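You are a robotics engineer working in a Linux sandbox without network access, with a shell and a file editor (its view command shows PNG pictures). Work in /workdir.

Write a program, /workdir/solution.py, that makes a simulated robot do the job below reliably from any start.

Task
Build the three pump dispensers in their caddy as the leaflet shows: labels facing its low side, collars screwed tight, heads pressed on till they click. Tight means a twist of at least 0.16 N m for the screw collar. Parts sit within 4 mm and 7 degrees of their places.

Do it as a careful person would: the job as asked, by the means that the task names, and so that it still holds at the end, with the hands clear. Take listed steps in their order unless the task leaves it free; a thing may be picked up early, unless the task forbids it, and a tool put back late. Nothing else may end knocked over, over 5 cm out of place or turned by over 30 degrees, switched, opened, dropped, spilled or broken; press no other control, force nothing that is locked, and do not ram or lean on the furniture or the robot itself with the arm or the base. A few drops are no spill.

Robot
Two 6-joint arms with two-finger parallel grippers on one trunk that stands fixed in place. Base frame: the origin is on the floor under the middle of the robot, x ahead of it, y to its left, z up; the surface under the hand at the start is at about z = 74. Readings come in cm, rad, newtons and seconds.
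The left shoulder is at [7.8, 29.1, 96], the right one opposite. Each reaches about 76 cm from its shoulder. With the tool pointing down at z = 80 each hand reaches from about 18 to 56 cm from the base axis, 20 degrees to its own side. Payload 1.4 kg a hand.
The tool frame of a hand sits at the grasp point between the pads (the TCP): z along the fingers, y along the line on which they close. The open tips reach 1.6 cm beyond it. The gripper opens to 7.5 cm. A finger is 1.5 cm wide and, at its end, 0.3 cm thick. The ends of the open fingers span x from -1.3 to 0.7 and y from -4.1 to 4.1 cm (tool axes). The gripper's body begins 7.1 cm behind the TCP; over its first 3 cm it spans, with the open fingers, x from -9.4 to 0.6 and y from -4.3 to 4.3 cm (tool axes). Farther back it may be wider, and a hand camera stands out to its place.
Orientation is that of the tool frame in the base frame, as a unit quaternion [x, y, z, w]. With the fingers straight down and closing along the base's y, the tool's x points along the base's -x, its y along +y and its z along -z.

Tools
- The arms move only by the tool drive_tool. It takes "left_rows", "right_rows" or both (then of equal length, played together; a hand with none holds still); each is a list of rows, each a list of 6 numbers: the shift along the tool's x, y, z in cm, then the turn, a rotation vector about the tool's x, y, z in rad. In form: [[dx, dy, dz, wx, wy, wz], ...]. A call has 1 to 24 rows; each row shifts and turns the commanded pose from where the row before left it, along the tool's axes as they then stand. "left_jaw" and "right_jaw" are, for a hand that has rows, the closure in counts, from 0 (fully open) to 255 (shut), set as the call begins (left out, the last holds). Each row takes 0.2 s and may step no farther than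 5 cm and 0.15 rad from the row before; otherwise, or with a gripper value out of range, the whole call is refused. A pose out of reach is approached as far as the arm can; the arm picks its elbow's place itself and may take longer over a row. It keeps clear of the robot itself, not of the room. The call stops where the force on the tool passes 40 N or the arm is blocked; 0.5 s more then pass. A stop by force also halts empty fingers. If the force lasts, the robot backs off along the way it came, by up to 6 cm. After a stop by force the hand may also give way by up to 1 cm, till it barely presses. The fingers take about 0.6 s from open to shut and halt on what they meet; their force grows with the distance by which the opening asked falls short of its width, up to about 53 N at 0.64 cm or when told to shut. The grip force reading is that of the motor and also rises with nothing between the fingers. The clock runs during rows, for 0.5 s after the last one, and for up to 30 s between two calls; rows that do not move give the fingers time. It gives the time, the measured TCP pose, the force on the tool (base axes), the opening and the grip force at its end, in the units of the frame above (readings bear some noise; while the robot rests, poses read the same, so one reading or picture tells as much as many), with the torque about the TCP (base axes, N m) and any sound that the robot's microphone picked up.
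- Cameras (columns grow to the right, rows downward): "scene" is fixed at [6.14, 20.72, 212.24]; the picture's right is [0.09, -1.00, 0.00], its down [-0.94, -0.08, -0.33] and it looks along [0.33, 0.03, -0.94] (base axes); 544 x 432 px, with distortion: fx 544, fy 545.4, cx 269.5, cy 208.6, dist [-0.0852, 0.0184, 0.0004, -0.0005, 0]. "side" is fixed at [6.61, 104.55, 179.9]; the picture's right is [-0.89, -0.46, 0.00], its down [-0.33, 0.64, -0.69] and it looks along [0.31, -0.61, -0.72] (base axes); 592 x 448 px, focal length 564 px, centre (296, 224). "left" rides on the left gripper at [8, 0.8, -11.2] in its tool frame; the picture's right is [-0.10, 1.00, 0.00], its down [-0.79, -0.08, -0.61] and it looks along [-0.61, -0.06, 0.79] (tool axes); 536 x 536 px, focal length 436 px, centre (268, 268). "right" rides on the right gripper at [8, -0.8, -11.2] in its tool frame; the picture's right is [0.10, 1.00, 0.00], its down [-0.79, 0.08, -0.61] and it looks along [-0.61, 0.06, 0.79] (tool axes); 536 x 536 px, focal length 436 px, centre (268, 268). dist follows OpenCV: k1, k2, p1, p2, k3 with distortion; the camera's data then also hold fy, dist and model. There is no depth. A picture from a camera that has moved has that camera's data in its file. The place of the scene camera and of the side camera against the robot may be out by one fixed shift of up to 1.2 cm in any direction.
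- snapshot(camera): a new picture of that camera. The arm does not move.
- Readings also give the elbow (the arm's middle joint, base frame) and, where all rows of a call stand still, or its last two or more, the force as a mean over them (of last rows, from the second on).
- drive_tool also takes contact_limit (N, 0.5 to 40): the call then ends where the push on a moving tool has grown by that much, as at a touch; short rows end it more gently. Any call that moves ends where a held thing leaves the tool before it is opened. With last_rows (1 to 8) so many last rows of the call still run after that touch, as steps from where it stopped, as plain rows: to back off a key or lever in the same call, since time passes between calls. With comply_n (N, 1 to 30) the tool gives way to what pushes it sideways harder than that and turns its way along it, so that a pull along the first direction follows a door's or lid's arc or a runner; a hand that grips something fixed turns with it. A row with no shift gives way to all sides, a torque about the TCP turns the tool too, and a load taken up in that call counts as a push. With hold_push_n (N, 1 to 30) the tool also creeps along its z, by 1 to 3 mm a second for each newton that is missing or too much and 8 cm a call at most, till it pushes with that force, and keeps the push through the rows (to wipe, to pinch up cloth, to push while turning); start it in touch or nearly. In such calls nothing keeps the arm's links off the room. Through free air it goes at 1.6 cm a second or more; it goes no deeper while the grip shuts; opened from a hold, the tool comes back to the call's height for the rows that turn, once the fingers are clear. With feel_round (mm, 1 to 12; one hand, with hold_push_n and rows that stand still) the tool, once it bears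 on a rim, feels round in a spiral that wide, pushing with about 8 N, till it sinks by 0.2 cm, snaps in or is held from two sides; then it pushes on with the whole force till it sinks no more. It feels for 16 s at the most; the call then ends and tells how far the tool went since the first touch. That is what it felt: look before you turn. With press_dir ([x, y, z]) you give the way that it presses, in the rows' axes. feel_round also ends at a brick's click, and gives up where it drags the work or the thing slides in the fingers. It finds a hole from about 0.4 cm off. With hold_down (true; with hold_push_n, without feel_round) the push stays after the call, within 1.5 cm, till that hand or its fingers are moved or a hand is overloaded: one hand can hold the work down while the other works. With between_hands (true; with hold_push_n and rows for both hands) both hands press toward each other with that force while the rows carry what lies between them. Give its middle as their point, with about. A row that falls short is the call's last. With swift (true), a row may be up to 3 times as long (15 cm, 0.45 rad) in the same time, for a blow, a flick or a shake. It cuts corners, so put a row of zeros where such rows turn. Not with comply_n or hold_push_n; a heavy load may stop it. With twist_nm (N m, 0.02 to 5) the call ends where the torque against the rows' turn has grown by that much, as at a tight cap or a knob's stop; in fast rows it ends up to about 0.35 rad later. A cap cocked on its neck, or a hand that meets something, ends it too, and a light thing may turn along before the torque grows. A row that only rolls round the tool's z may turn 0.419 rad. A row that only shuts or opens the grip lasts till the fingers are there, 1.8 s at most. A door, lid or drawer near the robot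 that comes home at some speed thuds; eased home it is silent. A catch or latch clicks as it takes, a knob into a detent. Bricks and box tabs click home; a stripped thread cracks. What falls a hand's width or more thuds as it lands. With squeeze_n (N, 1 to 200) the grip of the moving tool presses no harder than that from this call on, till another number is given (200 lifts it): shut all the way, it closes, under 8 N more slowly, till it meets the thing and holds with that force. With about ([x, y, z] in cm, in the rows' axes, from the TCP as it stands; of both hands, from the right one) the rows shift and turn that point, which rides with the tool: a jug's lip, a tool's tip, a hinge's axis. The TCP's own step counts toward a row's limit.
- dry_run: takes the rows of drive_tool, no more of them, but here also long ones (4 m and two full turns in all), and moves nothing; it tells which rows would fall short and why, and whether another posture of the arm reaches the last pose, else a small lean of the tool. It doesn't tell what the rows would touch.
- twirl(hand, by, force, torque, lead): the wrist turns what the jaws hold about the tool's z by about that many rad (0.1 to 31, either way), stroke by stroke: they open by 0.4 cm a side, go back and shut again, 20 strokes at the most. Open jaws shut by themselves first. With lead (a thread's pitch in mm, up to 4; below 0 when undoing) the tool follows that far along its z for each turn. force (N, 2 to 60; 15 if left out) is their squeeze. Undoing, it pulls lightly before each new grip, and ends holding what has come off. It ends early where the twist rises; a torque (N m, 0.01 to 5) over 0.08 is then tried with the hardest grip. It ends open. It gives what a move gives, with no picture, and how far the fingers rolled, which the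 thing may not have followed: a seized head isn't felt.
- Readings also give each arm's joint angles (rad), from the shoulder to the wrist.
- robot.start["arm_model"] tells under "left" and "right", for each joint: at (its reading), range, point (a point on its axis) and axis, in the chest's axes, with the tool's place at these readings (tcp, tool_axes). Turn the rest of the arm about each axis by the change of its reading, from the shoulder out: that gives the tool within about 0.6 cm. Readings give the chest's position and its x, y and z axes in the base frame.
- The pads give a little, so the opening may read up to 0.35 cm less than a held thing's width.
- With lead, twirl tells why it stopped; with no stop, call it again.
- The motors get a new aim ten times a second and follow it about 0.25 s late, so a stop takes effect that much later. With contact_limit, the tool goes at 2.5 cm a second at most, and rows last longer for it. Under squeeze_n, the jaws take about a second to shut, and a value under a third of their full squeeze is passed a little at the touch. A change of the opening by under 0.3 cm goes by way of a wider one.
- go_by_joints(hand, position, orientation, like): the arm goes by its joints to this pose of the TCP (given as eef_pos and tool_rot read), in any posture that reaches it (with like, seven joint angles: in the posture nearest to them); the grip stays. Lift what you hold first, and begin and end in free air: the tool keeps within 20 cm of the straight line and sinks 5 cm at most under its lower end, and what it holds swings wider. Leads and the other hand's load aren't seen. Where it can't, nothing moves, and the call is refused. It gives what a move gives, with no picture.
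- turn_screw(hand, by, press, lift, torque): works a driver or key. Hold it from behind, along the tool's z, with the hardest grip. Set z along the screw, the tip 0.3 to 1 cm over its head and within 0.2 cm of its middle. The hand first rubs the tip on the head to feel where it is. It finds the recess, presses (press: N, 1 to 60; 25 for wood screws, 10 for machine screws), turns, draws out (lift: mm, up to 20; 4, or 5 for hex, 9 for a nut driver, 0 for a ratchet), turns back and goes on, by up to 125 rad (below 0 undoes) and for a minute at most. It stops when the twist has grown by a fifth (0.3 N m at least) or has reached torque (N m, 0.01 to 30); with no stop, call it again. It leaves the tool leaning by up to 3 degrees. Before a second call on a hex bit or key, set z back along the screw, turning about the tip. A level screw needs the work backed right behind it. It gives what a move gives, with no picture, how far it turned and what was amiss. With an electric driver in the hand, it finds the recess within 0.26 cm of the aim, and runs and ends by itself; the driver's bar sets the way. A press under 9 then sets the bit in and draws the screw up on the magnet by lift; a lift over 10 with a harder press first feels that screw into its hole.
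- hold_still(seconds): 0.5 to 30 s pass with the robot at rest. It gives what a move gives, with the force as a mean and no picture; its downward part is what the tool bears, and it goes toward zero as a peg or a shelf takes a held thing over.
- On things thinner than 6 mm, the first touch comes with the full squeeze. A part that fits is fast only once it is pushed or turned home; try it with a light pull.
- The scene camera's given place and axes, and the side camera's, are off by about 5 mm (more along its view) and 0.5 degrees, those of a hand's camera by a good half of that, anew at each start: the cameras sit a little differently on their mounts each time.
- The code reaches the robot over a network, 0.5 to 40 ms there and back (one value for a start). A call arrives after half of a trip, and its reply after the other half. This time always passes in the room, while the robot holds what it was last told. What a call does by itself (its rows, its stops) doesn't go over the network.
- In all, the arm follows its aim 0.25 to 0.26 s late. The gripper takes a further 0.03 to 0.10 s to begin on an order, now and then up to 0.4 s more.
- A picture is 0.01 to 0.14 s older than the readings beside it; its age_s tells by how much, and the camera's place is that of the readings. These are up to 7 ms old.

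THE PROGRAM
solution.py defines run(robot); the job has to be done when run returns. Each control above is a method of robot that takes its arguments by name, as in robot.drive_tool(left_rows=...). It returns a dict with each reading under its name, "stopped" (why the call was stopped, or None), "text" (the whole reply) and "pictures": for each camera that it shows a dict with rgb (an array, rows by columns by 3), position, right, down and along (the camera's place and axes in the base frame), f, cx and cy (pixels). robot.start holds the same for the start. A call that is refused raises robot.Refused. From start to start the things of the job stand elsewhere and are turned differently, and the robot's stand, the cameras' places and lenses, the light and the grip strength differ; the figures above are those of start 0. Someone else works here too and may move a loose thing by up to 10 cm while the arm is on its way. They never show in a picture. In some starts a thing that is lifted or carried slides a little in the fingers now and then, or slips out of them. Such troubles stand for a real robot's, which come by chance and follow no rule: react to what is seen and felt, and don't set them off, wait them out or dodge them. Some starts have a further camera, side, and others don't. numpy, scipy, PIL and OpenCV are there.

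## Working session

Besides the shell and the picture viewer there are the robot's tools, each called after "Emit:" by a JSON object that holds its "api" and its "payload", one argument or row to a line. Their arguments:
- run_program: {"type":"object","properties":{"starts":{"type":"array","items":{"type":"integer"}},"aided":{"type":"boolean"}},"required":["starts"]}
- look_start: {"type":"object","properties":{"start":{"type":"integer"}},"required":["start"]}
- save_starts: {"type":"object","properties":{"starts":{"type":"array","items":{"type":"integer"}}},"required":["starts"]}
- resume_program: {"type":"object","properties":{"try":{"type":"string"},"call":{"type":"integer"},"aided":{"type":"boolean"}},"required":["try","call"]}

Start 0 reads:
t: 0.0
left_eef_pos: [29.36, 15.7, 98.65]
left_tool_rot: [0.004, 1.0, -0.005, 0.0]
left_force: [0.7, 0.1, 0.6]
left_moment: [0.0, 0.01, -0.03]
left_opening: 7.49
left_grip_force: 0.1
left_joint angles: [0.471, 0.148, 0.0, 1.639, 1.349, 1.56, 0.463]
left_elbow: [11.32, 27.17, 122.04]
right_eef_pos: [30.96, -11.84, 98.69]
right_tool_rot: [-0.004, 1.0, 0.005, -0.003]
right_force: [-0.6, 0.3, -0.4]
right_moment: [0.0, -0.02, 0.02]
right_opening: 7.53
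right_grip_force: 0.0
right_joint angles: [0.55, 0.281, 0.0, 1.477, 1.384, 1.56, 0.541]
right_elbow: [13.97, -24.83, 121.37]
chest position: [-0.01, -0.01, 96.0]
chest axes: [[1.0, 0.0, 0.0], [0.0, 1.0, 0.0], [0.0, 0.0, 1.0]]
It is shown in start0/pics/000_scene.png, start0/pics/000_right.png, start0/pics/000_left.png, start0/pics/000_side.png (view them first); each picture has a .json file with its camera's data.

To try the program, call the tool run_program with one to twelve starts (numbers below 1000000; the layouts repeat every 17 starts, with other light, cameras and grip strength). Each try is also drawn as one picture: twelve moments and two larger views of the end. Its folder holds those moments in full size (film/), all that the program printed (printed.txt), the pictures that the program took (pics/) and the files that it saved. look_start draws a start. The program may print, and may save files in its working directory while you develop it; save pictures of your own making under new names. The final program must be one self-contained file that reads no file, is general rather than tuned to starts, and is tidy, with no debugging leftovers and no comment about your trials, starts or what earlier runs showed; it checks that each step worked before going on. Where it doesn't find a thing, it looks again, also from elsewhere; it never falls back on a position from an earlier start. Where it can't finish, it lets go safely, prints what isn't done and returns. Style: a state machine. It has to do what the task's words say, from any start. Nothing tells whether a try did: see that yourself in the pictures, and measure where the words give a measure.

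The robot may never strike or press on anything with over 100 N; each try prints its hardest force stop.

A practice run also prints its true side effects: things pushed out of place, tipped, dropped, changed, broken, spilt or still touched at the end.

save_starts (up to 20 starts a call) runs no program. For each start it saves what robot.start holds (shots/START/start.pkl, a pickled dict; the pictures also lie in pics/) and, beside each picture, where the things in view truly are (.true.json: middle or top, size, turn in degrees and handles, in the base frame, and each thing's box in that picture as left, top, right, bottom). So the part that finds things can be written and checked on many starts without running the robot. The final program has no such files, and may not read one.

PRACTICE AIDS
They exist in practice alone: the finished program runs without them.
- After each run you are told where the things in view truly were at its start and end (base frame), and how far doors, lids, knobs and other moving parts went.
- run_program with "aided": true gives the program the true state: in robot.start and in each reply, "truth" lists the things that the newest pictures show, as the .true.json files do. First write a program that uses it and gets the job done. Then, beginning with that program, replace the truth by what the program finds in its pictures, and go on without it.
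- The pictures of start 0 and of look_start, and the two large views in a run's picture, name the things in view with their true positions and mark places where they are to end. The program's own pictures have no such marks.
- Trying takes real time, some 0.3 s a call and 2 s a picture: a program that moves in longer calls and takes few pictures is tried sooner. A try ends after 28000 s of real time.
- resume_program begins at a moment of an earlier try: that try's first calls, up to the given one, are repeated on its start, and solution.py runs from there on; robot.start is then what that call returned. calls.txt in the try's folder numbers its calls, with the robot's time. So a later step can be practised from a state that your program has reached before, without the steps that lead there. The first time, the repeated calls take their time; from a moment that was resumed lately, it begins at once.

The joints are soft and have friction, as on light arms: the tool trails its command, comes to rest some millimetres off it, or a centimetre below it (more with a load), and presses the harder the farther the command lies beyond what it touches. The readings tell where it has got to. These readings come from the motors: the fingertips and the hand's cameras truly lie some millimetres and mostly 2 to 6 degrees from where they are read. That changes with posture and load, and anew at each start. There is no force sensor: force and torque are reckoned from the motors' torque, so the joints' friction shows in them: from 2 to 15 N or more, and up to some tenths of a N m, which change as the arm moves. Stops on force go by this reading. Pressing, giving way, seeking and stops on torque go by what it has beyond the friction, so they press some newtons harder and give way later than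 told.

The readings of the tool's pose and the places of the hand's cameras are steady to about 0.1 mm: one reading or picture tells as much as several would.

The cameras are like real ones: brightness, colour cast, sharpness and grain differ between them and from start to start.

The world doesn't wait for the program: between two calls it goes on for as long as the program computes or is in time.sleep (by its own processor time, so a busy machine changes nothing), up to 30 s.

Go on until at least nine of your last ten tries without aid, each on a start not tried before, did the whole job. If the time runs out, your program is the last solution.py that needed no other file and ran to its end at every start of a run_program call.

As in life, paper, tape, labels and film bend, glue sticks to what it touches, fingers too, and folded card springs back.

```bash
cd /workdir; ls -laR . | head -50; cat start0/pics/*.json; nproc; free -g
```

```text
.:
total 16
drwxr-xr-x  4 agent agent 4096 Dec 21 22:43 .
drwxr-xr-x 22 root  root  4096 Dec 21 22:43 ..
drwxr-xr-x  2 agent agent 4096 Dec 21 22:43 pics
drwxr-xr-x  3 agent agent 4096 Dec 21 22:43 start0

./pics:
total 8
drwxr-xr-x 2 agent agent 4096 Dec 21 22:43 .
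drwxr-xr-x 4 agent agent 4096 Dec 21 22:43 ..

./start0:
total 12
drwxr-xr-x 3 agent agent 4096 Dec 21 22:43 .
drwxr-xr-x 4 agent agent 4096 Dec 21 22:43 ..
drwxr-xr-x 2 agent agent 4096 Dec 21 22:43 pics

./start0/pics:
total 1408
drwxr-xr-x 2 agent agent   4096 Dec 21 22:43 .
drwxr-xr-x 3 agent agent   4096 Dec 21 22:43 ..
-rw-r--r-- 1 agent agent    198 Jan  1  1970 000_left.json
-rw-r--r-- 1 agent agent 338675 Jan  1  1970 000_left.png
-rw-r--r-- 1 agent agent    197 Jan  1  1970 000_right.json
-rw-r--r-- 1 agent agent 317381 Jan  1  1970 000_right.png
-rw-r--r-- 1 agent agent    274 Jan  1  1970 000_scene.json
-rw-r--r-- 1 agent agent 327258 Jan  1  1970 000_scene.png
-rw-r--r-- 1 agent agent    196 Jan  1  1970 000_side.json
-rw-r--r-- 1 agent agent 429321 Jan  1  1970 000_side.png
{"position": [21.43, 16.71, 109.93], "right": [0.1059, 0.9943, -0.0101], "down": [0.7856, -0.0774, 0.6138], "along": [0.6096, -0.0729, -0.7893], "f": 436.0, "cx": 268.0, "cy": 268.0, "age_s": 0.043}{"position": [23.02, -12.83, 109.87], "right": [-0.1068, 0.9942, 0.0108], "down": [0.7886, 0.0781, 0.6099], "along": [0.6056, 0.0736, -0.7923], "f": 436.0, "cx": 268.0, "cy": 268.0, "age_s": 0.029}{"position": [6.14, 20.72, 212.24], "right": [0.0856, -0.9963, 0.0], "down": [-0.9399, -0.0807, -0.3318], "along": [0.3306, 0.0284, -0.9434], "f": 544.0, "cx": 269.5, "cy": 208.6, "fy": 545.4, "dist": [-0.0852, 0.0184, 0.0004, -0.0005, 0], "model": "radial", "age_s": 0.036}{"position": [6.61, 104.55, 179.9], "right": [-0.8899, -0.4561, 0.0], "down": [-0.3303, 0.6444, -0.6896], "along": [0.3146, -0.6137, -0.7242], "f": 564.3, "cx": 296.0, "cy": 224.0, "age_s": 0.048}2
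               total        used        free      shared  buff/cache   available
Mem:               3           0           3           0           0           3
Swap:              0           0           0
```

View /workdir/start0/pics/000_scene.png

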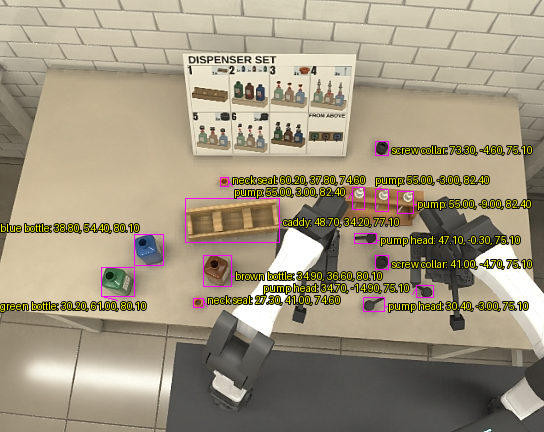

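View /workdir/start0/pics/000_right.png

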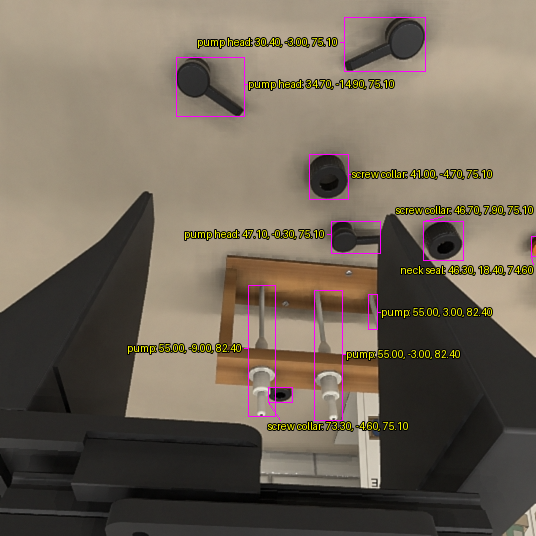

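View /workdir/start0/pics/000_left.png

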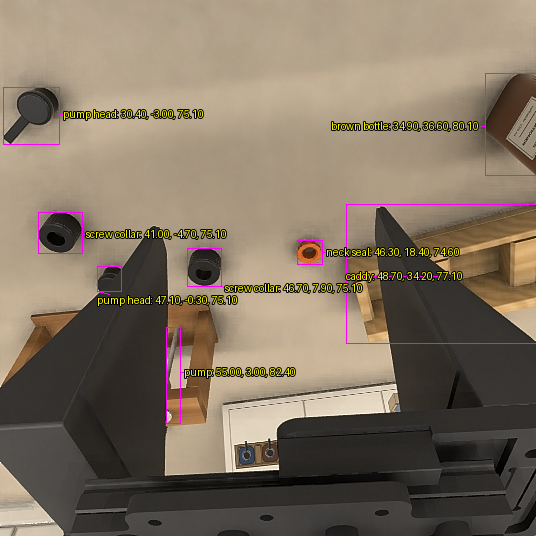

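View /workdir/start0/pics/000_side.png

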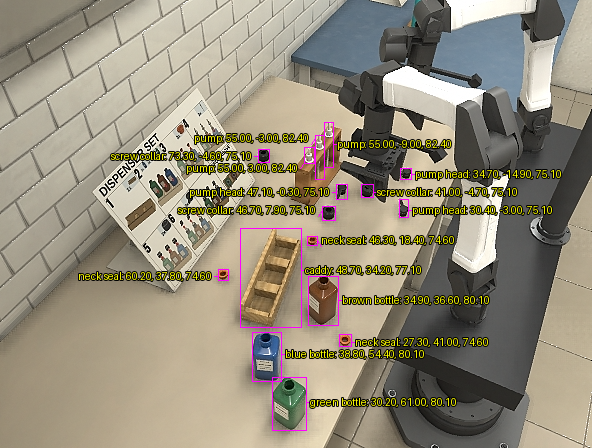

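Emit:
{"api": "save_starts", "payload": {
  "starts": [0,1,2,3,4,5,6,7,8,9,10,11,12,13,14,15,16]
}}

```text
shots/0: start.pkl, pics/000_scene.true.json, pics/000_right.true.json, pics/000_left.true.json, pics/000_side.true.json
shots/1: start.pkl, pics/000_scene.true.json, pics/000_right.true.json, pics/000_left.true.json, pics/000_side.true.json
shots/2: start.pkl, pics/000_scene.true.json, pics/000_right.true.json, pics/000_left.true.json, pics/000_side.true.json
shots/3: start.pkl, pics/000_scene.true.json, pics/000_right.true.json, pics/000_left.true.json, pics/000_side.true.json
shots/4: start.pkl, pics/000_scene.true.json, pics/000_right.true.json, pics/000_left.true.json, pics/000_side.true.json
shots/5: start.pkl, pics/000_scene.true.json, pics/000_right.true.json, pics/000_left.true.json, pics/000_side.true.json
shots/6: start.pkl, pics/000_scene.true.json, pics/000_right.true.json, pics/000_left.true.json, pics/000_side.true.json
shots/7: start.pkl, pics/000_scene.true.json, pics/000_right.true.json, pics/000_left.true.json, pics/000_side.true.json
shots/8: start.pkl, pics/000_scene.true.json, pics/000_right.true.json, pics/000_left.true.json, pics/000_side.true.json
shots/9: start.pkl, pics/000_scene.true.json, pics/000_right.true.json, pics/000_left.true.json, pics/000_side.true.json
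shots/10: start.pkl, pics/000_scene.true.json, pics/000_right.true.json, pics/000_left.true.json, pics/000_side.true.json
shots/11: start.pkl, pics/000_scene.true.json, pics/000_right.true.json, pics/000_left.true.json, pics/000_side.true.json
shots/12: start.pkl, pics/000_scene.true.json, pics/000_right.true.json, pics/000_left.true.json, pics/000_side.true.json
shots/13: start.pkl, pics/000_scene.true.json, pics/000_right.true.json, pics/000_left.true.json, pics/000_side.true.json
shots/14: start.pkl, pics/000_scene.true.json, pics/000_right.true.json, pics/000_left.true.json, pics/000_side.true.json
shots/15: start.pkl, pics/000_scene.true.json, pics/000_right.true.json, pics/000_left.true.json, pics/000_side.true.json
shots/16: start.pkl, pics/000_scene.true.json, pics/000_right.true.json, pics/000_left.true.json, pics/000_side.true.json
```

Emit:
{"api": "look_start", "payload": {
  "start": 1
}}

```text
t: 0.0
left_eef_pos: [26.63, 45.58, 98.44]
left_tool_rot: [-0.004, 1.0, 0.003, -0.001]
left_force: [0.9, -0.4, 0.5]
left_moment: [0.0, 0.03, 0.02]
left_opening: 7.51
left_grip_force: 0.0
left_joint angles: [-0.555, 0.086, 0.0, 1.719, 1.335, 1.576, -0.546]
left_elbow: [9.73, 32.33, 122.34]
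right_eef_pos: [29.93, -15.47, 101.22]
right_tool_rot: [-0.003, 1.0, 0.0, 0.009]
right_force: [0.7, 0.4, 0.1]
right_moment: [-0.01, 0.04, 0.03]
right_opening: 7.48
right_grip_force: 0.1
right_joint angles: [0.478, 0.169, 0.0, 1.508, 1.447, 1.58, 0.473]
right_elbow: [11.75, -27.08, 122.09]
chest position: [-0.01, -0.01, 95.99]
chest axes: [[1.0, 0.0, 0.0], [0.0, 1.0, 0.0], [0.0, 0.0, 1.0]]
pictures: runs/002_start1/pics/000_scene.png, runs/002_start1/pics/000_right.png, runs/002_start1/pics/000_left.png, runs/002_start1/pics/000_side.png
```

```bash
cd /workdir; ls shots/0 shots/0/pics; python3 -c "
import pickle,pprint
d=pickle.load(open('shots/0/start.pkl','rb'))
for k,v in d.items():
    if k=='pictures':
        for c,p in v.items(): print(c,{a:(b if a!='rgb' else b.shape) for a,b in p.items()})
    else: print(k, v)
"; cat shots/0/pics/000_scene.true.json; python3 -c "import cv2, scipy, numpy, sys; print(cv2.__version__, scipy.__version__, numpy.__version__, sys.version)"; pip list 2>/dev/null
```

```text
shots/0:
pics
start.pkl

shots/0/pics:
000_left.json
000_left.png
000_left.true.json
000_right.json
000_right.png
000_right.true.json
000_scene.json
000_scene.png
000_scene.true.json
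000_side.json
000_side.png
000_side.true.json
stopped None
text t: 0.0
left_eef_pos: [29.36, 15.7, 98.65]
left_tool_rot: [0.004, 1.0, -0.005, 0.0]
left_force: [0.7, 0.1, 0.6]
left_moment: [0.0, 0.01, -0.03]
left_opening: 7.49
left_grip_force: 0.1
left_joint angles: [0.471, 0.148, 0.0, 1.639, 1.349, 1.56, 0.463]
left_elbow: [11.32, 27.17, 122.04]
right_eef_pos: [30.96, -11.84, 98.69]
right_tool_rot: [-0.004, 1.0, 0.005, -0.003]
right_force: [-0.6, 0.3, -0.4]
right_moment: [0.0, -0.02, 0.02]
right_opening: 7.53
right_grip_force: 0.0
right_joint angles: [0.55, 0.281, 0.0, 1.477, 1.384, 1.56, 0.541]
right_elbow: [13.97, -24.83, 121.37]
chest position: [-0.01, -0.01, 96.0]
chest axes: [[1.0, 0.0, 0.0], [0.0, 1.0, 0.0], [0.0, 0.0, 1.0]]
t 0.0
left_eef_pos [29.36, 15.7, 98.65]
left_tool_rot [0.004, 1.0, -0.005, 0.0]
left_force [0.7, 0.1, 0.6]
left_moment [0.0, 0.01, -0.03]
left_opening 7.49
left_grip_force 0.1
left_joint angles [0.471, 0.148, 0.0, 1.639, 1.349, 1.56, 0.463]
left_elbow [11.32, 27.17, 122.04]
right_eef_pos [30.96, -11.84, 98.69]
right_tool_rot [-0.004, 1.0, 0.005, -0.003]
right_force [-0.6, 0.3, -0.4]
right_moment [0.0, -0.02, 0.02]
right_opening 7.53
right_grip_force 0.0
right_joint angles [0.55, 0.281, 0.0, 1.477, 1.384, 1.56, 0.541]
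right_elbow [13.97, -24.83, 121.37]
chest position [-0.01, -0.01, 96.0]
chest axes [[1.0, 0.0, 0.0], [0.0, 1.0, 0.0], [0.0, 0.0, 1.0]]
scene {'position': array([  6.14,  20.72, 212.24]), 'right': array([ 0.0856, -0.9963,  0.    ]), 'down': array([-0.9399, -0.0807, -0.3318]), 'along': array([ 0.3306,  0.0284, -0.9434]), 'f': 544.0, 'cx': 269.5, 'cy': 208.6, 'fy': 545.4, 'dist': array([-0.0852,  0.0184,  0.0004, -0.0005,  0.    ]), 'model': 'radial', 'age_s': 0.036, 'rgb': (432, 544, 3)}
right {'position': array([ 23.02, -12.83, 109.87]), 'right': array([-0.1068,  0.9942,  0.0108]), 'down': array([0.7886, 0.0781, 0.6099]), 'along': array([ 0.6056,  0.0736, -0.7923]), 'f': 436.0, 'cx': 268.0, 'cy': 268.0, 'age_s': 0.029, 'rgb': (536, 536, 3)}
left {'position': array([ 21.43,  16.71, 109.93]), 'right': array([ 0.1059,  0.9943, -0.0101]), 'down': array([ 0.7856, -0.0774,  0.6138]), 'along': array([ 0.6096, -0.0729, -0.7893]), 'f': 436.0, 'cx': 268.0, 'cy': 268.0, 'age_s': 0.043, 'rgb': (536, 536, 3)}
side {'position': array([  6.61, 104.55, 179.9 ]), 'right': array([-0.8899, -0.4561,  0.    ]), 'down': array([-0.3303,  0.6444, -0.6896]), 'along': array([ 0.3146, -0.6137, -0.7242]), 'f': 564.3, 'cx': 296.0, 'cy': 224.0, 'age_s': 0.048, 'rgb': (448, 592, 3)}
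arm_model {'left': {'at': [0.47159, 0.14888, 0.0, 1.63904, 1.34896, 1.5612, 0.46286], 'range': [[-2.58309, 3.01942], [-1.53589, 2.05949], [0.0, 0.0], [0.03491, 3.05433], [-1.53589, 1.53589], [0.03491, 3.10669], [-2.05949, 2.05949]], 'point': [[6.0, 30.0, -4.09], [7.78, 29.09, 0.0], [7.78, 29.09, 0.0], [11.27, 27.31, 26.11], [33.73, 15.85, 26.69], [37.28, 14.05, 19.31], [33.77, 15.8, 15.76]], 'axis': [[0.0, 0.0, -1.0], [0.4543, 0.8908, 0.0], [0.0, 0.0, 0.0], [0.4543, 0.8908, 0.0], [0.4543, 0.8908, 0.0], [0.8908, -0.4543, 0.0047], [0.0002, 0.0107, 0.9999]], 'slides': [False, False, False, False, False, False, False], 'tcp': [29.36, 15.7, 2.66], 'tool_axes': [[-1.0, 0.0088, 0.0001], [0.0087, 0.9999, -0.0107], [-0.0002, -0.0107, -0.9999]]}, 'right': {'at': [0.54943, 0.28135, 0.0, 1.47637, 1.38335, 1.55945, 0.54053], 'range': [[-2.58309, 3.01942], [-1.53589, 2.05949], [0.0, 0.0], [0.03491, 3.05433], [-1.53589, 1.53589], [0.03491, 3.10669], [-2.05949, 2.05949]], 'point': [[6.0, -30.0, -4.09], [7.7, -28.95, 0.0], [7.7, -28.95, 0.0], [13.96, -25.13, 25.36], [35.44, -11.97, 26.71], [38.81, -9.91, 19.31], [35.42, -11.94, 15.78]], 'axis': [[0.0, 0.0, 1.0], [-0.5222, 0.8528, 0.0], [0.0, 0.0, 0.0], [-0.5222, 0.8528, 0.0], [-0.5222, 0.8528, 0.0], [-0.8528, -0.5222, -0.0006], [-0.0054, 0.01, -0.9999]], 'slides': [False, False, False, False, False, False, False], 'tcp': [30.95, -11.84, 2.7], 'tool_axes': [[-0.9999, -0.0089, 0.0053], [-0.0089, 0.9999, 0.01], [-0.0054, 0.01, -0.9999]]}}
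{"time_s": 0.0, "things": [{"name": "caddy", "centre": [48.7, 34.2, 77.1], "size": [23.4, 7.2, 6.2], "yaw": -79.0, "tilt": 0, "foot_top_z": [74.0, 80.2], "box": [185, 198, 279, 242]}, {"name": "green bottle", "centre": [30.2, 61.0, 80.1], "size": [5.1, 5.1, 12.2], "yaw": 173.0, "tilt": 0, "foot_top_z": [74.0, 86.2], "box": [101, 267, 134, 296]}, {"name": "neck seal", "centre": [46.3, 18.4, 74.6], "size": [2.4, 2.4, 1.3], "yaw": 168.0, "tilt": 0, "foot_top_z": [74.0, 75.3]}, {"name": "pump", "centre": [55.0, 3.0, 82.4], "size": [2.4, 2.4, 15.2], "yaw": -90.0, "tilt": 0, "foot_top_z": [74.8, 90.0], "box": [352, 187, 364, 209]}, {"name": "brown bottle", "centre": [34.9, 36.6, 80.1], "size": [5.1, 5.1, 12.2], "yaw": 158.0, "tilt": 0, "foot_top_z": [74.0, 86.2], "box": [203, 255, 231, 286]}, {"name": "neck seal", "centre": [27.3, 41.0, 74.6], "size": [2.4, 2.4, 1.3], "yaw": 30.0, "tilt": 0, "foot_top_z": [74.0, 75.3], "box": [193, 298, 203, 307]}, {"name": "pump", "centre": [55.0, -3.0, 82.4], "size": [2.4, 2.4, 15.2], "yaw": -90.0, "tilt": 0, "foot_top_z": [74.8, 90.0], "box": [375, 189, 388, 211]}, {"name": "blue bottle", "centre": [38.8, 54.4, 80.1], "size": [5.1, 5.1, 12.2], "yaw": -159.0, "tilt": 0, "foot_top_z": [74.0, 86.2], "box": [134, 234, 163, 265]}, {"name": "neck seal", "centre": [60.2, 37.8, 74.6], "size": [2.4, 2.4, 1.3], "yaw": -15.0, "tilt": 0, "foot_top_z": [74.0, 75.3], "box": [220, 177, 228, 186]}, {"name": "pump", "centre": [55.0, -9.0, 82.4], "size": [2.4, 2.4, 15.2], "yaw": -90.0, "tilt": 0, "foot_top_z": [74.8, 90.0], "box": [397, 191, 413, 213]}, {"name": "screw collar", "centre": [46.7, 7.9, 75.1], "size": [3.2, 3.2, 2.2], "yaw": 164.0, "tilt": 0, "foot_top_z": [74.0, 76.2]}, {"name": "pump head", "centre": [47.1, -0.3, 75.1], "size": [2.5, 5.6, 2.2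], "yaw": -174.0, "tilt": 0, "foot_top_z": [74.0, 76.2], "box": [354, 233, 376, 243]}, {"name": "screw collar", "centre": [73.3, -4.6, 75.1], "size": [3.2, 3.2, 2.2], "yaw": 174.0, "tilt": 0, "foot_top_z": [74.0, 76.2], "box": [375, 141, 388, 155]}, {"name": "pump head", "centre": [30.4, -3.0, 75.1], "size": [2.5, 5.6, 2.2], "yaw": 32.0, "tilt": 0, "foot_top_z": [74.0, 76.2], "box": [363, 297, 384, 311]}, {"name": "screw collar", "centre": [41.0, -4.7, 75.1], "size": [3.2, 3.2, 2.2], "yaw": -4.0, "tilt": 0, "foot_top_z": [74.0, 76.2], "box": [375, 255, 388, 269]}, {"name": "pump head", "centre": [34.7, -14.9, 75.1], "size": [2.5, 5.6, 2.2], "yaw": 149.0, "tilt": 0, "foot_top_z": [74.0, 76.2], "box": [416, 285, 433, 297]}]}4.12.0 1.16.1 2.3.5 3.13.15 (main, Aug  5 2026, 12:25:43) [GCC 15.3.0]
```

```bash
cd /workdir; mkdir -p tmp; cat > tmp/mont.py <<'E'
import sys,cv2,numpy as np
def montage(files,cols,out,scale=1.0,crop=None):
    ims=[]
    for f in files:
        im=cv2.imread(f) if isinstance(f,str) else f
        if crop: im=im[crop[1]:crop[3],crop[0]:crop[2]]
        if scale!=1: im=cv2.resize(im,None,fx=scale,fy=scale,interpolation=cv2.INTER_CUBIC if scale>1 else cv2.INTER_AREA)
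        ims.append(im)
    h=max(i.shape[0] for i in ims);w=max(i.shape[1] for i in ims)
    rows=(len(ims)+cols-1)//cols
    M=np.zeros((rows*h,cols*w,3),np.uint8)
    for k,i in enumerate(ims):
        M[k//cols*h:k//cols*h+i.shape[0],k%cols*w:k%cols*w+i.shape[1]]=i
    cv2.imwrite(out,M)
if __name__=='__main__':
    montage(sys.argv[4:],int(sys.argv[2]),sys.argv[1],float(sys.argv[3]))
E
python3 tmp/mont.py tmp/m1.png 3 1 shots/{0,1,2,3,4,5,6,7,8}/pics/000_scene.png
python3 tmp/mont.py tmp/m2.png 3 1 shots/{9,10,11,12,13,14,15,16}/pics/000_scene.png
python3 - <<'E'
import cv2
im=cv2.imread('shots/0/pics/000_scene.png')
cv2.imwrite('tmp/leaf0.png',cv2.resize(im[45:165,175:360],None,fx=7,fy=7,interpolation=cv2.INTER_CUBIC))
E
python3 - <<'E'
import json,glob
for s in range(17):
    seen={}
    for f in glob.glob(f'/workdir/shots/{s}/pics/*.true.json'):
        for t in json.load(open(f))['things']:
            seen[(t['name'],tuple(t['centre']))]=t
    print('==',s)
    by={}
    for (n,c),t in sorted(seen.items()):
        by.setdefault(n,[]).append(t)
    for n,l in by.items():
        print('  ',n,l[0]['size'],l[0]['foot_top_z'],' | '.join(f"{t['centre'][0]},{t['centre'][1]} y{t['yaw']:.0f}"+(f" t{t['tilt']}" if t['tilt'] else '') for t in l))
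E
```

```text
== 0
   blue bottle [5.1, 5.1, 12.2] [74.0, 86.2] 38.8,54.4 y-159
   brown bottle [5.1, 5.1, 12.2] [74.0, 86.2] 34.9,36.6 y158
   caddy [23.4, 7.2, 6.2] [74.0, 80.2] 48.7,34.2 y-79
   green bottle [5.1, 5.1, 12.2] [74.0, 86.2] 30.2,61.0 y173
   neck seal [2.4, 2.4, 1.3] [74.0, 75.3] 27.3,41.0 y30 | 46.3,18.4 y168 | 60.2,37.8 y-15
   pump [2.4, 2.4, 15.2] [74.8, 90.0] 55.0,-9.0 y-90 | 55.0,-3.0 y-90 | 55.0,3.0 y-90
   pump head [2.5, 5.6, 2.2] [74.0, 76.2] 30.4,-3.0 y32 | 34.7,-14.9 y149 | 47.1,-0.3 y-174
   screw collar [3.2, 3.2, 2.2] [74.0, 76.2] 41.0,-4.7 y-4 | 46.7,7.9 y164 | 73.3,-4.6 y174
== 1
   blue bottle [5.1, 5.1, 12.2] [74.0, 86.2] 44.4,45.3 y42
   brown bottle [5.1, 5.1, 12.2] [74.0, 86.2] 56.4,35.5 y94
   caddy [23.4, 7.2, 6.2] [74.0, 80.2] 37.5,29.2 y178
   green bottle [5.1, 5.1, 12.2] [74.0, 86.2] 42.6,60.2 y-75
   neck seal [2.4, 2.4, 1.3] [74.0, 75.3] 24.5,7.9 y170 | 33.5,12.7 y144 | 36.3,40.5 y134
   pump [2.4, 2.4, 15.2] [74.8, 90.0] 50.0,-19.0 y-90 | 50.0,-13.0 y-90 | 50.0,-7.0 y-90
   pump head [2.5, 5.6, 2.2] [74.0, 76.2] 25.3,-17.8 y-175 | 39.8,-19.6 y78 | 43.7,2.5 y123
   screw collar [3.2, 3.2, 2.2] [74.0, 76.2] 25.2,-6.1 y161 | 40.5,11.4 y-94 | 56.4,17.3 y77
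== 2
   blue bottle [5.1, 5.1, 12.2] [74.0, 86.2] 29.5,36.6 y-24
   brown bottle [5.1, 5.1, 12.2] [74.0, 86.2] 31.0,48.4 y78
   caddy [23.4, 7.2, 6.2] [74.0, 80.2] 51.1,9.0 y-89
   green bottle [5.1, 5.1, 12.2] [74.0, 86.2] 50.0,39.4 y-93
   neck seal [2.4, 2.4, 1.3] [74.0, 75.3] 32.1,14.3 y61 | 32.8,-10.7 y-19 | 55.8,44.1 y-18
   pump [2.4, 2.4, 15.2] [74.8, 90.0] 55.0,-24.0 y-90 | 55.0,-18.0 y-90 | 55.0,-12.0 y-90
   pump head [2.5, 5.6, 2.2] [74.0, 76.2] 25.3,13.3 y-179 | 39.2,23.0 y79 | 42.4,-13.1 y-85
   screw collar [3.2, 3.2, 2.2] [74.0, 76.2] 36.6,8.8 y-125 | 41.5,-3.1 y-123 | 59.4,1.4 y-138
== 3
   blue bottle [5.1, 5.1, 12.2] [74.0, 86.2] 66.1,47.5 y113
   brown bottle [5.1, 5.1, 12.2] [74.0, 86.2] 36.8,40.7 y117
   caddy [23.4, 7.2, 6.2] [74.0, 80.2] 50.9,15.8 y80
   green bottle [5.1, 5.1, 12.2] [74.0, 86.2] 47.0,50.6 y-33
   neck seal [2.4, 2.4, 1.3] [74.0, 75.3] 29.2,-3.7 y-63 | 42.0,31.1 y-104 | 56.7,34.0 y98
   pump [2.4, 2.4, 15.2] [74.8, 90.0] 55.0,-24.0 y-90 | 55.0,-18.0 y-90 | 55.0,-12.0 y-90
   pump head [2.5, 5.6, 2.2] [74.0, 76.2] 32.4,16.6 y-57 | 33.1,-21.0 y98 | 41.4,-13.5 y-146
   screw collar [3.2, 3.2, 2.2] [74.0, 76.2] 36.0,-39.2 y-133 | 46.4,-1.2 y-37 | 60.9,14.9 y97
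== 4
   blue bottle [5.1, 5.1, 12.2] [74.0, 86.2] 56.7,84.0 y-101
   brown bottle [5.1, 5.1, 12.2] [74.0, 86.2] 48.5,53.9 y-69
   caddy [23.4, 7.2, 6.2] [74.0, 80.2] 39.9,40.2 y180
   green bottle [5.1, 5.1, 12.2] [74.0, 86.2] 39.1,93.6 y178
   neck seal [2.4, 2.4, 1.3] [74.0, 75.3] 22.5,32.3 y48 | 29.8,69.5 y11 | 38.0,59.3 y29
   pump [2.4, 2.4, 15.2] [74.8, 90.0] 50.0,11.0 y-90 | 50.0,17.0 y-90 | 50.0,23.0 y-90
   pump head [2.5, 5.6, 2.2] [74.0, 76.2] 23.7,12.1 y26 | 36.3,28.1 y111 | 62.0,17.9 y171
   screw collar [3.2, 3.2, 2.2] [74.0, 76.2] 23.7,53.0 y-132 | 35.2,15.0 y-148 | 42.6,8.7 y66
== 5
   blue bottle [5.1, 5.1, 12.2] [74.0, 86.2] 51.3,47.1 y-136
   brown bottle [5.1, 5.1, 12.2] [74.0, 86.2] 42.3,54.4 y-13
   caddy [23.4, 7.2, 6.2] [74.0, 80.2] 45.9,11.0 y-90
   green bottle [5.1, 5.1, 12.2] [74.0, 86.2] 49.2,30.8 y127
   neck seal [2.4, 2.4, 1.3] [74.0, 75.3] 28.7,13.7 y56 | 31.3,47.1 y-172 | 31.6,6.0 y125
   pump [2.4, 2.4, 15.2] [74.8, 90.0] 55.0,-24.0 y-90 | 55.0,-18.0 y-90 | 55.0,-12.0 y-90
   pump head [2.5, 5.6, 2.2] [74.0, 76.2] 36.3,-11.5 y-159 | 36.7,-33.4 y75 | 41.7,-21.7 y37
   screw collar [3.2, 3.2, 2.2] [74.0, 76.2] 34.3,0.2 y156 | 42.8,-14.5 y-41 | 59.3,8.1 y-121
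== 6
   blue bottle [5.1, 5.1, 12.2] [74.0, 86.2] 57.2,87.0 y96
   brown bottle [5.1, 5.1, 12.2] [74.0, 86.2] 32.9,76.2 y133
   caddy [23.4, 7.2, 6.2] [74.0, 80.2] 46.1,44.3 y90
   green bottle [5.1, 5.1, 12.2] [74.0, 86.2] 26.8,62.3 y-54
   neck seal [2.4, 2.4, 1.3] [74.0, 75.3] 31.2,44.6 y133 | 39.6,92.9 y-27 | 41.1,60.9 y116
   pump [2.4, 2.4, 15.2] [74.8, 90.0] 50.0,11.0 y-90 | 50.0,17.0 y-90 | 50.0,23.0 y-90
   pump head [2.5, 5.6, 2.2] [74.0, 76.2] 28.1,37.3 y104 | 33.9,22.8 y113 | 42.0,24.1 y-62
   screw collar [3.2, 3.2, 2.2] [74.0, 76.2] 25.8,30.4 y-52 | 31.0,13.5 y-151 | 54.1,5.2 y-35
== 7
   blue bottle [5.1, 5.1, 12.2] [74.0, 86.2] 38.2,47.9 y-166
   brown bottle [5.1, 5.1, 12.2] [74.0, 86.2] 30.1,42.5 y106
   caddy [23.4, 7.2, 6.2] [74.0, 80.2] 38.8,32.6 y178
   green bottle [5.1, 5.1, 12.2] [74.0, 86.2] 62.6,51.0 y-173
   neck seal [2.4, 2.4, 1.3] [74.0, 75.3] 28.8,56.6 y102 | 40.1,11.7 y155 | 40.6,66.0 y50
   pump [2.4, 2.4, 15.2] [74.8, 90.0] 50.0,-9.0 y-90 | 50.0,-3.0 y-90 | 50.0,3.0 y-90
   pump head [2.5, 5.6, 2.2] [74.0, 76.2] 29.1,20.0 y14 | 36.5,16.7 y-79 | 61.2,-2.3 y19
   screw collar [3.2, 3.2, 2.2] [74.0, 76.2] 23.1,-10.4 y113 | 33.2,-13.1 y53 | 36.5,23.0 y36
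== 8
   blue bottle [5.1, 5.1, 12.2] [74.0, 86.2] 34.9,26.6 y-36
   brown bottle [5.1, 5.1, 12.2] [74.0, 86.2] 39.8,44.3 y86
   caddy [23.4, 7.2, 6.2] [74.0, 80.2] 59.7,35.4 y-45
   green bottle [5.1, 5.1, 12.2] [74.0, 86.2] 34.4,53.4 y160
   neck seal [2.4, 2.4, 1.3] [74.0, 75.3] 35.1,16.4 y64 | 46.0,19.2 y-108 | 52.0,20.5 y-43
   pump [2.4, 2.4, 15.2] [74.8, 90.0] 60.0,-19.0 y-90 | 60.0,-13.0 y-90 | 60.0,-7.0 y-90
   pump head [2.5, 5.6, 2.2] [74.0, 76.2] 35.4,7.1 y106 | 47.9,3.3 y11 | 49.3,-25.8 y-127
   screw collar [3.2, 3.2, 2.2] [74.0, 76.2] 34.4,-21.9 y54 | 41.0,-8.6 y-71 | 51.9,13.5 y174
== 9
   blue bottle [5.1, 5.1, 12.2] [74.0, 86.2] 38.4,54.7 y95
   brown bottle [5.1, 5.1, 12.2] [74.0, 86.2] 43.0,71.2 y74
   caddy [23.4, 7.2, 6.2] [74.0, 80.2] 48.1,23.0 y-178
   green bottle [5.1, 5.1, 12.2] [74.0, 86.2] 59.2,51.4 y21
   neck seal [2.4, 2.4, 1.3] [74.0, 75.3] 25.1,34.2 y-9 | 27.6,39.9 y59 | 34.4,15.6 y140
   pump [2.4, 2.4, 15.2] [74.8, 90.0] 55.0,-9.0 y-90 | 55.0,-3.0 y-90 | 55.0,3.0 y-90
   pump head [2.5, 5.6, 2.2] [74.0, 76.2] 35.2,-12.6 y12 | 35.3,32.2 y157 | 52.6,-21.3 y-44
   screw collar [3.2, 3.2, 2.2] [74.0, 76.2] 43.7,15.3 y6 | 46.2,-9.5 y-47 | 66.2,-16.1 y-152
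== 10
   blue bottle [5.1, 5.1, 12.2] [74.0, 86.2] 51.0,59.5 y174
   brown bottle [5.1, 5.1, 12.2] [74.0, 86.2] 31.8,67.6 y77
   caddy [23.4, 7.2, 6.2] [74.0, 80.2] 35.5,35.9 y91
   green bottle [5.1, 5.1, 12.2] [74.0, 86.2] 53.9,71.3 y178
   neck seal [2.4, 2.4, 1.3] [74.0, 75.3] 24.3,33.5 y-116 | 33.0,7.7 y150 | 58.4,43.7 y19
   pump [2.4, 2.4, 15.2] [74.8, 90.0] 50.0,-9.0 y-90 | 50.0,-3.0 y-90 | 50.0,3.0 y-90
   pump head [2.5, 5.6, 2.2] [74.0, 76.2] 19.2,30.8 y-8 | 41.0,18.0 y15 | 54.2,27.6 y54
   screw collar [3.2, 3.2, 2.2] [74.0, 76.2] 33.9,18.9 y57 | 40.4,-14.5 y-34 | 55.6,20.2 y-175
== 11
   blue bottle [5.1, 5.1, 12.2] [74.0, 86.2] 69.7,61.5 y-61
   brown bottle [5.1, 5.1, 12.2] [74.0, 86.2] 56.1,48.0 y-80
   caddy [23.4, 7.2, 6.2] [74.0, 80.2] 47.1,17.4 y-93
   green bottle [5.1, 5.1, 12.2] [74.0, 86.2] 45.4,35.4 y34
   neck seal [2.4, 2.4, 1.3] [74.0, 75.3] 27.2,26.3 y-97 | 35.2,25.9 y-54 | 47.5,42.2 y-8
   pump [2.4, 2.4, 15.2] [74.8, 90.0] 55.0,-14.0 y-90 | 55.0,-8.0 y-90 | 55.0,-2.0 y-90
   pump head [2.5, 5.6, 2.2] [74.0, 76.2] 30.2,19.7 y-178 | 41.2,0.4 y39 | 60.2,12.7 y91
   screw collar [3.2, 3.2, 2.2] [74.0, 76.2] 31.9,-11.5 y153 | 32.9,-17.8 y-46 | 35.5,20.8 y-83
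== 12
   blue bottle [5.1, 5.1, 12.2] [74.0, 86.2] 23.5,38.6 y111
   brown bottle [5.1, 5.1, 12.2] [74.0, 86.2] 40.7,45.9 y-100
   caddy [23.4, 7.2, 6.2] [74.0, 80.2] 49.2,22.8 y112
   green bottle [5.1, 5.1, 12.2] [74.0, 86.2] 36.7,31.0 y-171
   neck seal [2.4, 2.4, 1.3] [74.0, 75.3] 27.5,-4.2 y51 | 29.7,32.0 y-146 | 43.3,53.8 y-69
   pump [2.4, 2.4, 15.2] [74.8, 90.0] 50.0,-19.0 y-90 | 50.0,-13.0 y-90 | 50.0,-7.0 y-90
   pump head [2.5, 5.6, 2.2] [74.0, 76.2] 29.2,19.4 y72 | 36.1,2.4 y87 | 37.4,18.1 y157
   screw collar [3.2, 3.2, 2.2] [74.0, 76.2] 21.6,-10.3 y-159 | 41.4,-3.6 y83 | 41.8,7.0 y90
== 13
   blue bottle [5.1, 5.1, 12.2] [74.0, 86.2] 8.7,76.0 y48
   brown bottle [5.1, 5.1, 12.2] [74.0, 86.2] 6.8,66.1 y-17
   caddy [23.4, 7.2, 6.2] [74.0, 80.2] 25.8,52.1 y-43
   green bottle [5.1, 5.1, 12.2] [74.0, 86.2] 27.9,69.2 y-34
   neck seal [2.4, 2.4, 1.3] [74.0, 75.3] -2.6,62.6 y20 | 19.6,70.5 y-99 | 23.5,32.4 y45
   pump [2.4, 2.4, 15.2] [74.8, 90.0] 50.9,41.0 y-45 | 55.2,36.8 y-45 | 59.4,32.5 y-45
   pump head [2.5, 5.6, 2.2] [74.0, 76.2] 20.8,41.3 y-97 | 26.6,26.1 y86 | 32.4,57.5 y15
   screw collar [3.2, 3.2, 2.2] [74.0, 76.2] 41.6,45.7 y-102 | 44.0,30.8 y154 | 47.9,20.5 y-141
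== 14
   blue bottle [5.1, 5.1, 12.2] [74.0, 86.2] 48.8,22.0 y10
   brown bottle [5.1, 5.1, 12.2] [74.0, 86.2] 42.4,52.3 y65
   caddy [23.4, 7.2, 6.2] [74.0, 80.2] 32.4,27.7 y-58
   green bottle [5.1, 5.1, 12.2] [74.0, 86.2] 59.5,22.8 y-47
   neck seal [2.4, 2.4, 1.3] [74.0, 75.3] 30.8,52.3 y13 | 48.4,34.4 y27 | 54.1,32.3 y76
   pump [2.4, 2.4, 15.2] [74.8, 90.0] 55.0,-14.0 y-90 | 55.0,-8.0 y-90 | 55.0,-2.0 y-90
   pump head [2.5, 5.6, 2.2] [74.0, 76.2] 31.0,2.0 y-146 | 54.5,12.6 y-176 | 74.2,-11.1 y-72
   screw collar [3.2, 3.2, 2.2] [74.0, 76.2] 31.0,-13.0 y-163 | 35.7,10.9 y-138 | 40.5,-0.4 y119
== 15
   blue bottle [5.1, 5.1, 12.2] [74.0, 86.2] 36.1,68.7 y18
   brown bottle [5.1, 5.1, 12.2] [74.0, 86.2] 27.0,56.3 y-112
   caddy [23.4, 7.2, 6.2] [74.0, 80.2] 53.3,38.7 y-64
   green bottle [5.1, 5.1, 12.2] [74.0, 86.2] 40.3,59.4 y121
   neck seal [2.4, 2.4, 1.3] [74.0, 75.3] 29.9,44.7 y89 | 35.6,50.9 y164 | 49.9,65.9 y-100
   pump [2.4, 2.4, 15.2] [74.8, 90.0] 50.0,1.0 y-90 | 50.0,7.0 y-90 | 50.0,13.0 y-90
   pump head [2.5, 5.6, 2.2] [74.0, 76.2] 37.9,16.5 y161 | 46.4,-12.9 y121 | 58.8,13.7 y79
   screw collar [3.2, 3.2, 2.2] [74.0, 76.2] 21.1,8.0 y-175 | 38.0,-6.9 y-38 | 59.7,22.2 y22
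== 16
   blue bottle [5.1, 5.1, 12.2] [74.0, 86.2] 36.9,43.3 y108
   brown bottle [5.1, 5.1, 12.2] [74.0, 86.2] 60.0,48.6 y10
   caddy [23.4, 7.2, 6.2] [74.0, 80.2] 39.6,32.4 y0
   green bottle [5.1, 5.1, 12.2] [74.0, 86.2] 39.3,61.2 y-115
   neck seal [2.4, 2.4, 1.3] [74.0, 75.3] 29.9,40.4 y77 | 31.2,50.4 y97 | 48.4,52.3 y-96
   pump [2.4, 2.4, 15.2] [74.8, 90.0] 55.0,-4.0 y-90 | 55.0,2.0 y-90 | 55.0,8.0 y-90
   pump head [2.5, 5.6, 2.2] [74.0, 76.2] 47.9,3.3 y-176 | 52.8,40.0 y73 | 53.8,-18.1 y-108
   screw collar [3.2, 3.2, 2.2] [74.0, 76.2] 26.1,-3.7 y-34 | 36.7,2.2 y86 | 67.5,-1.6 y39
```

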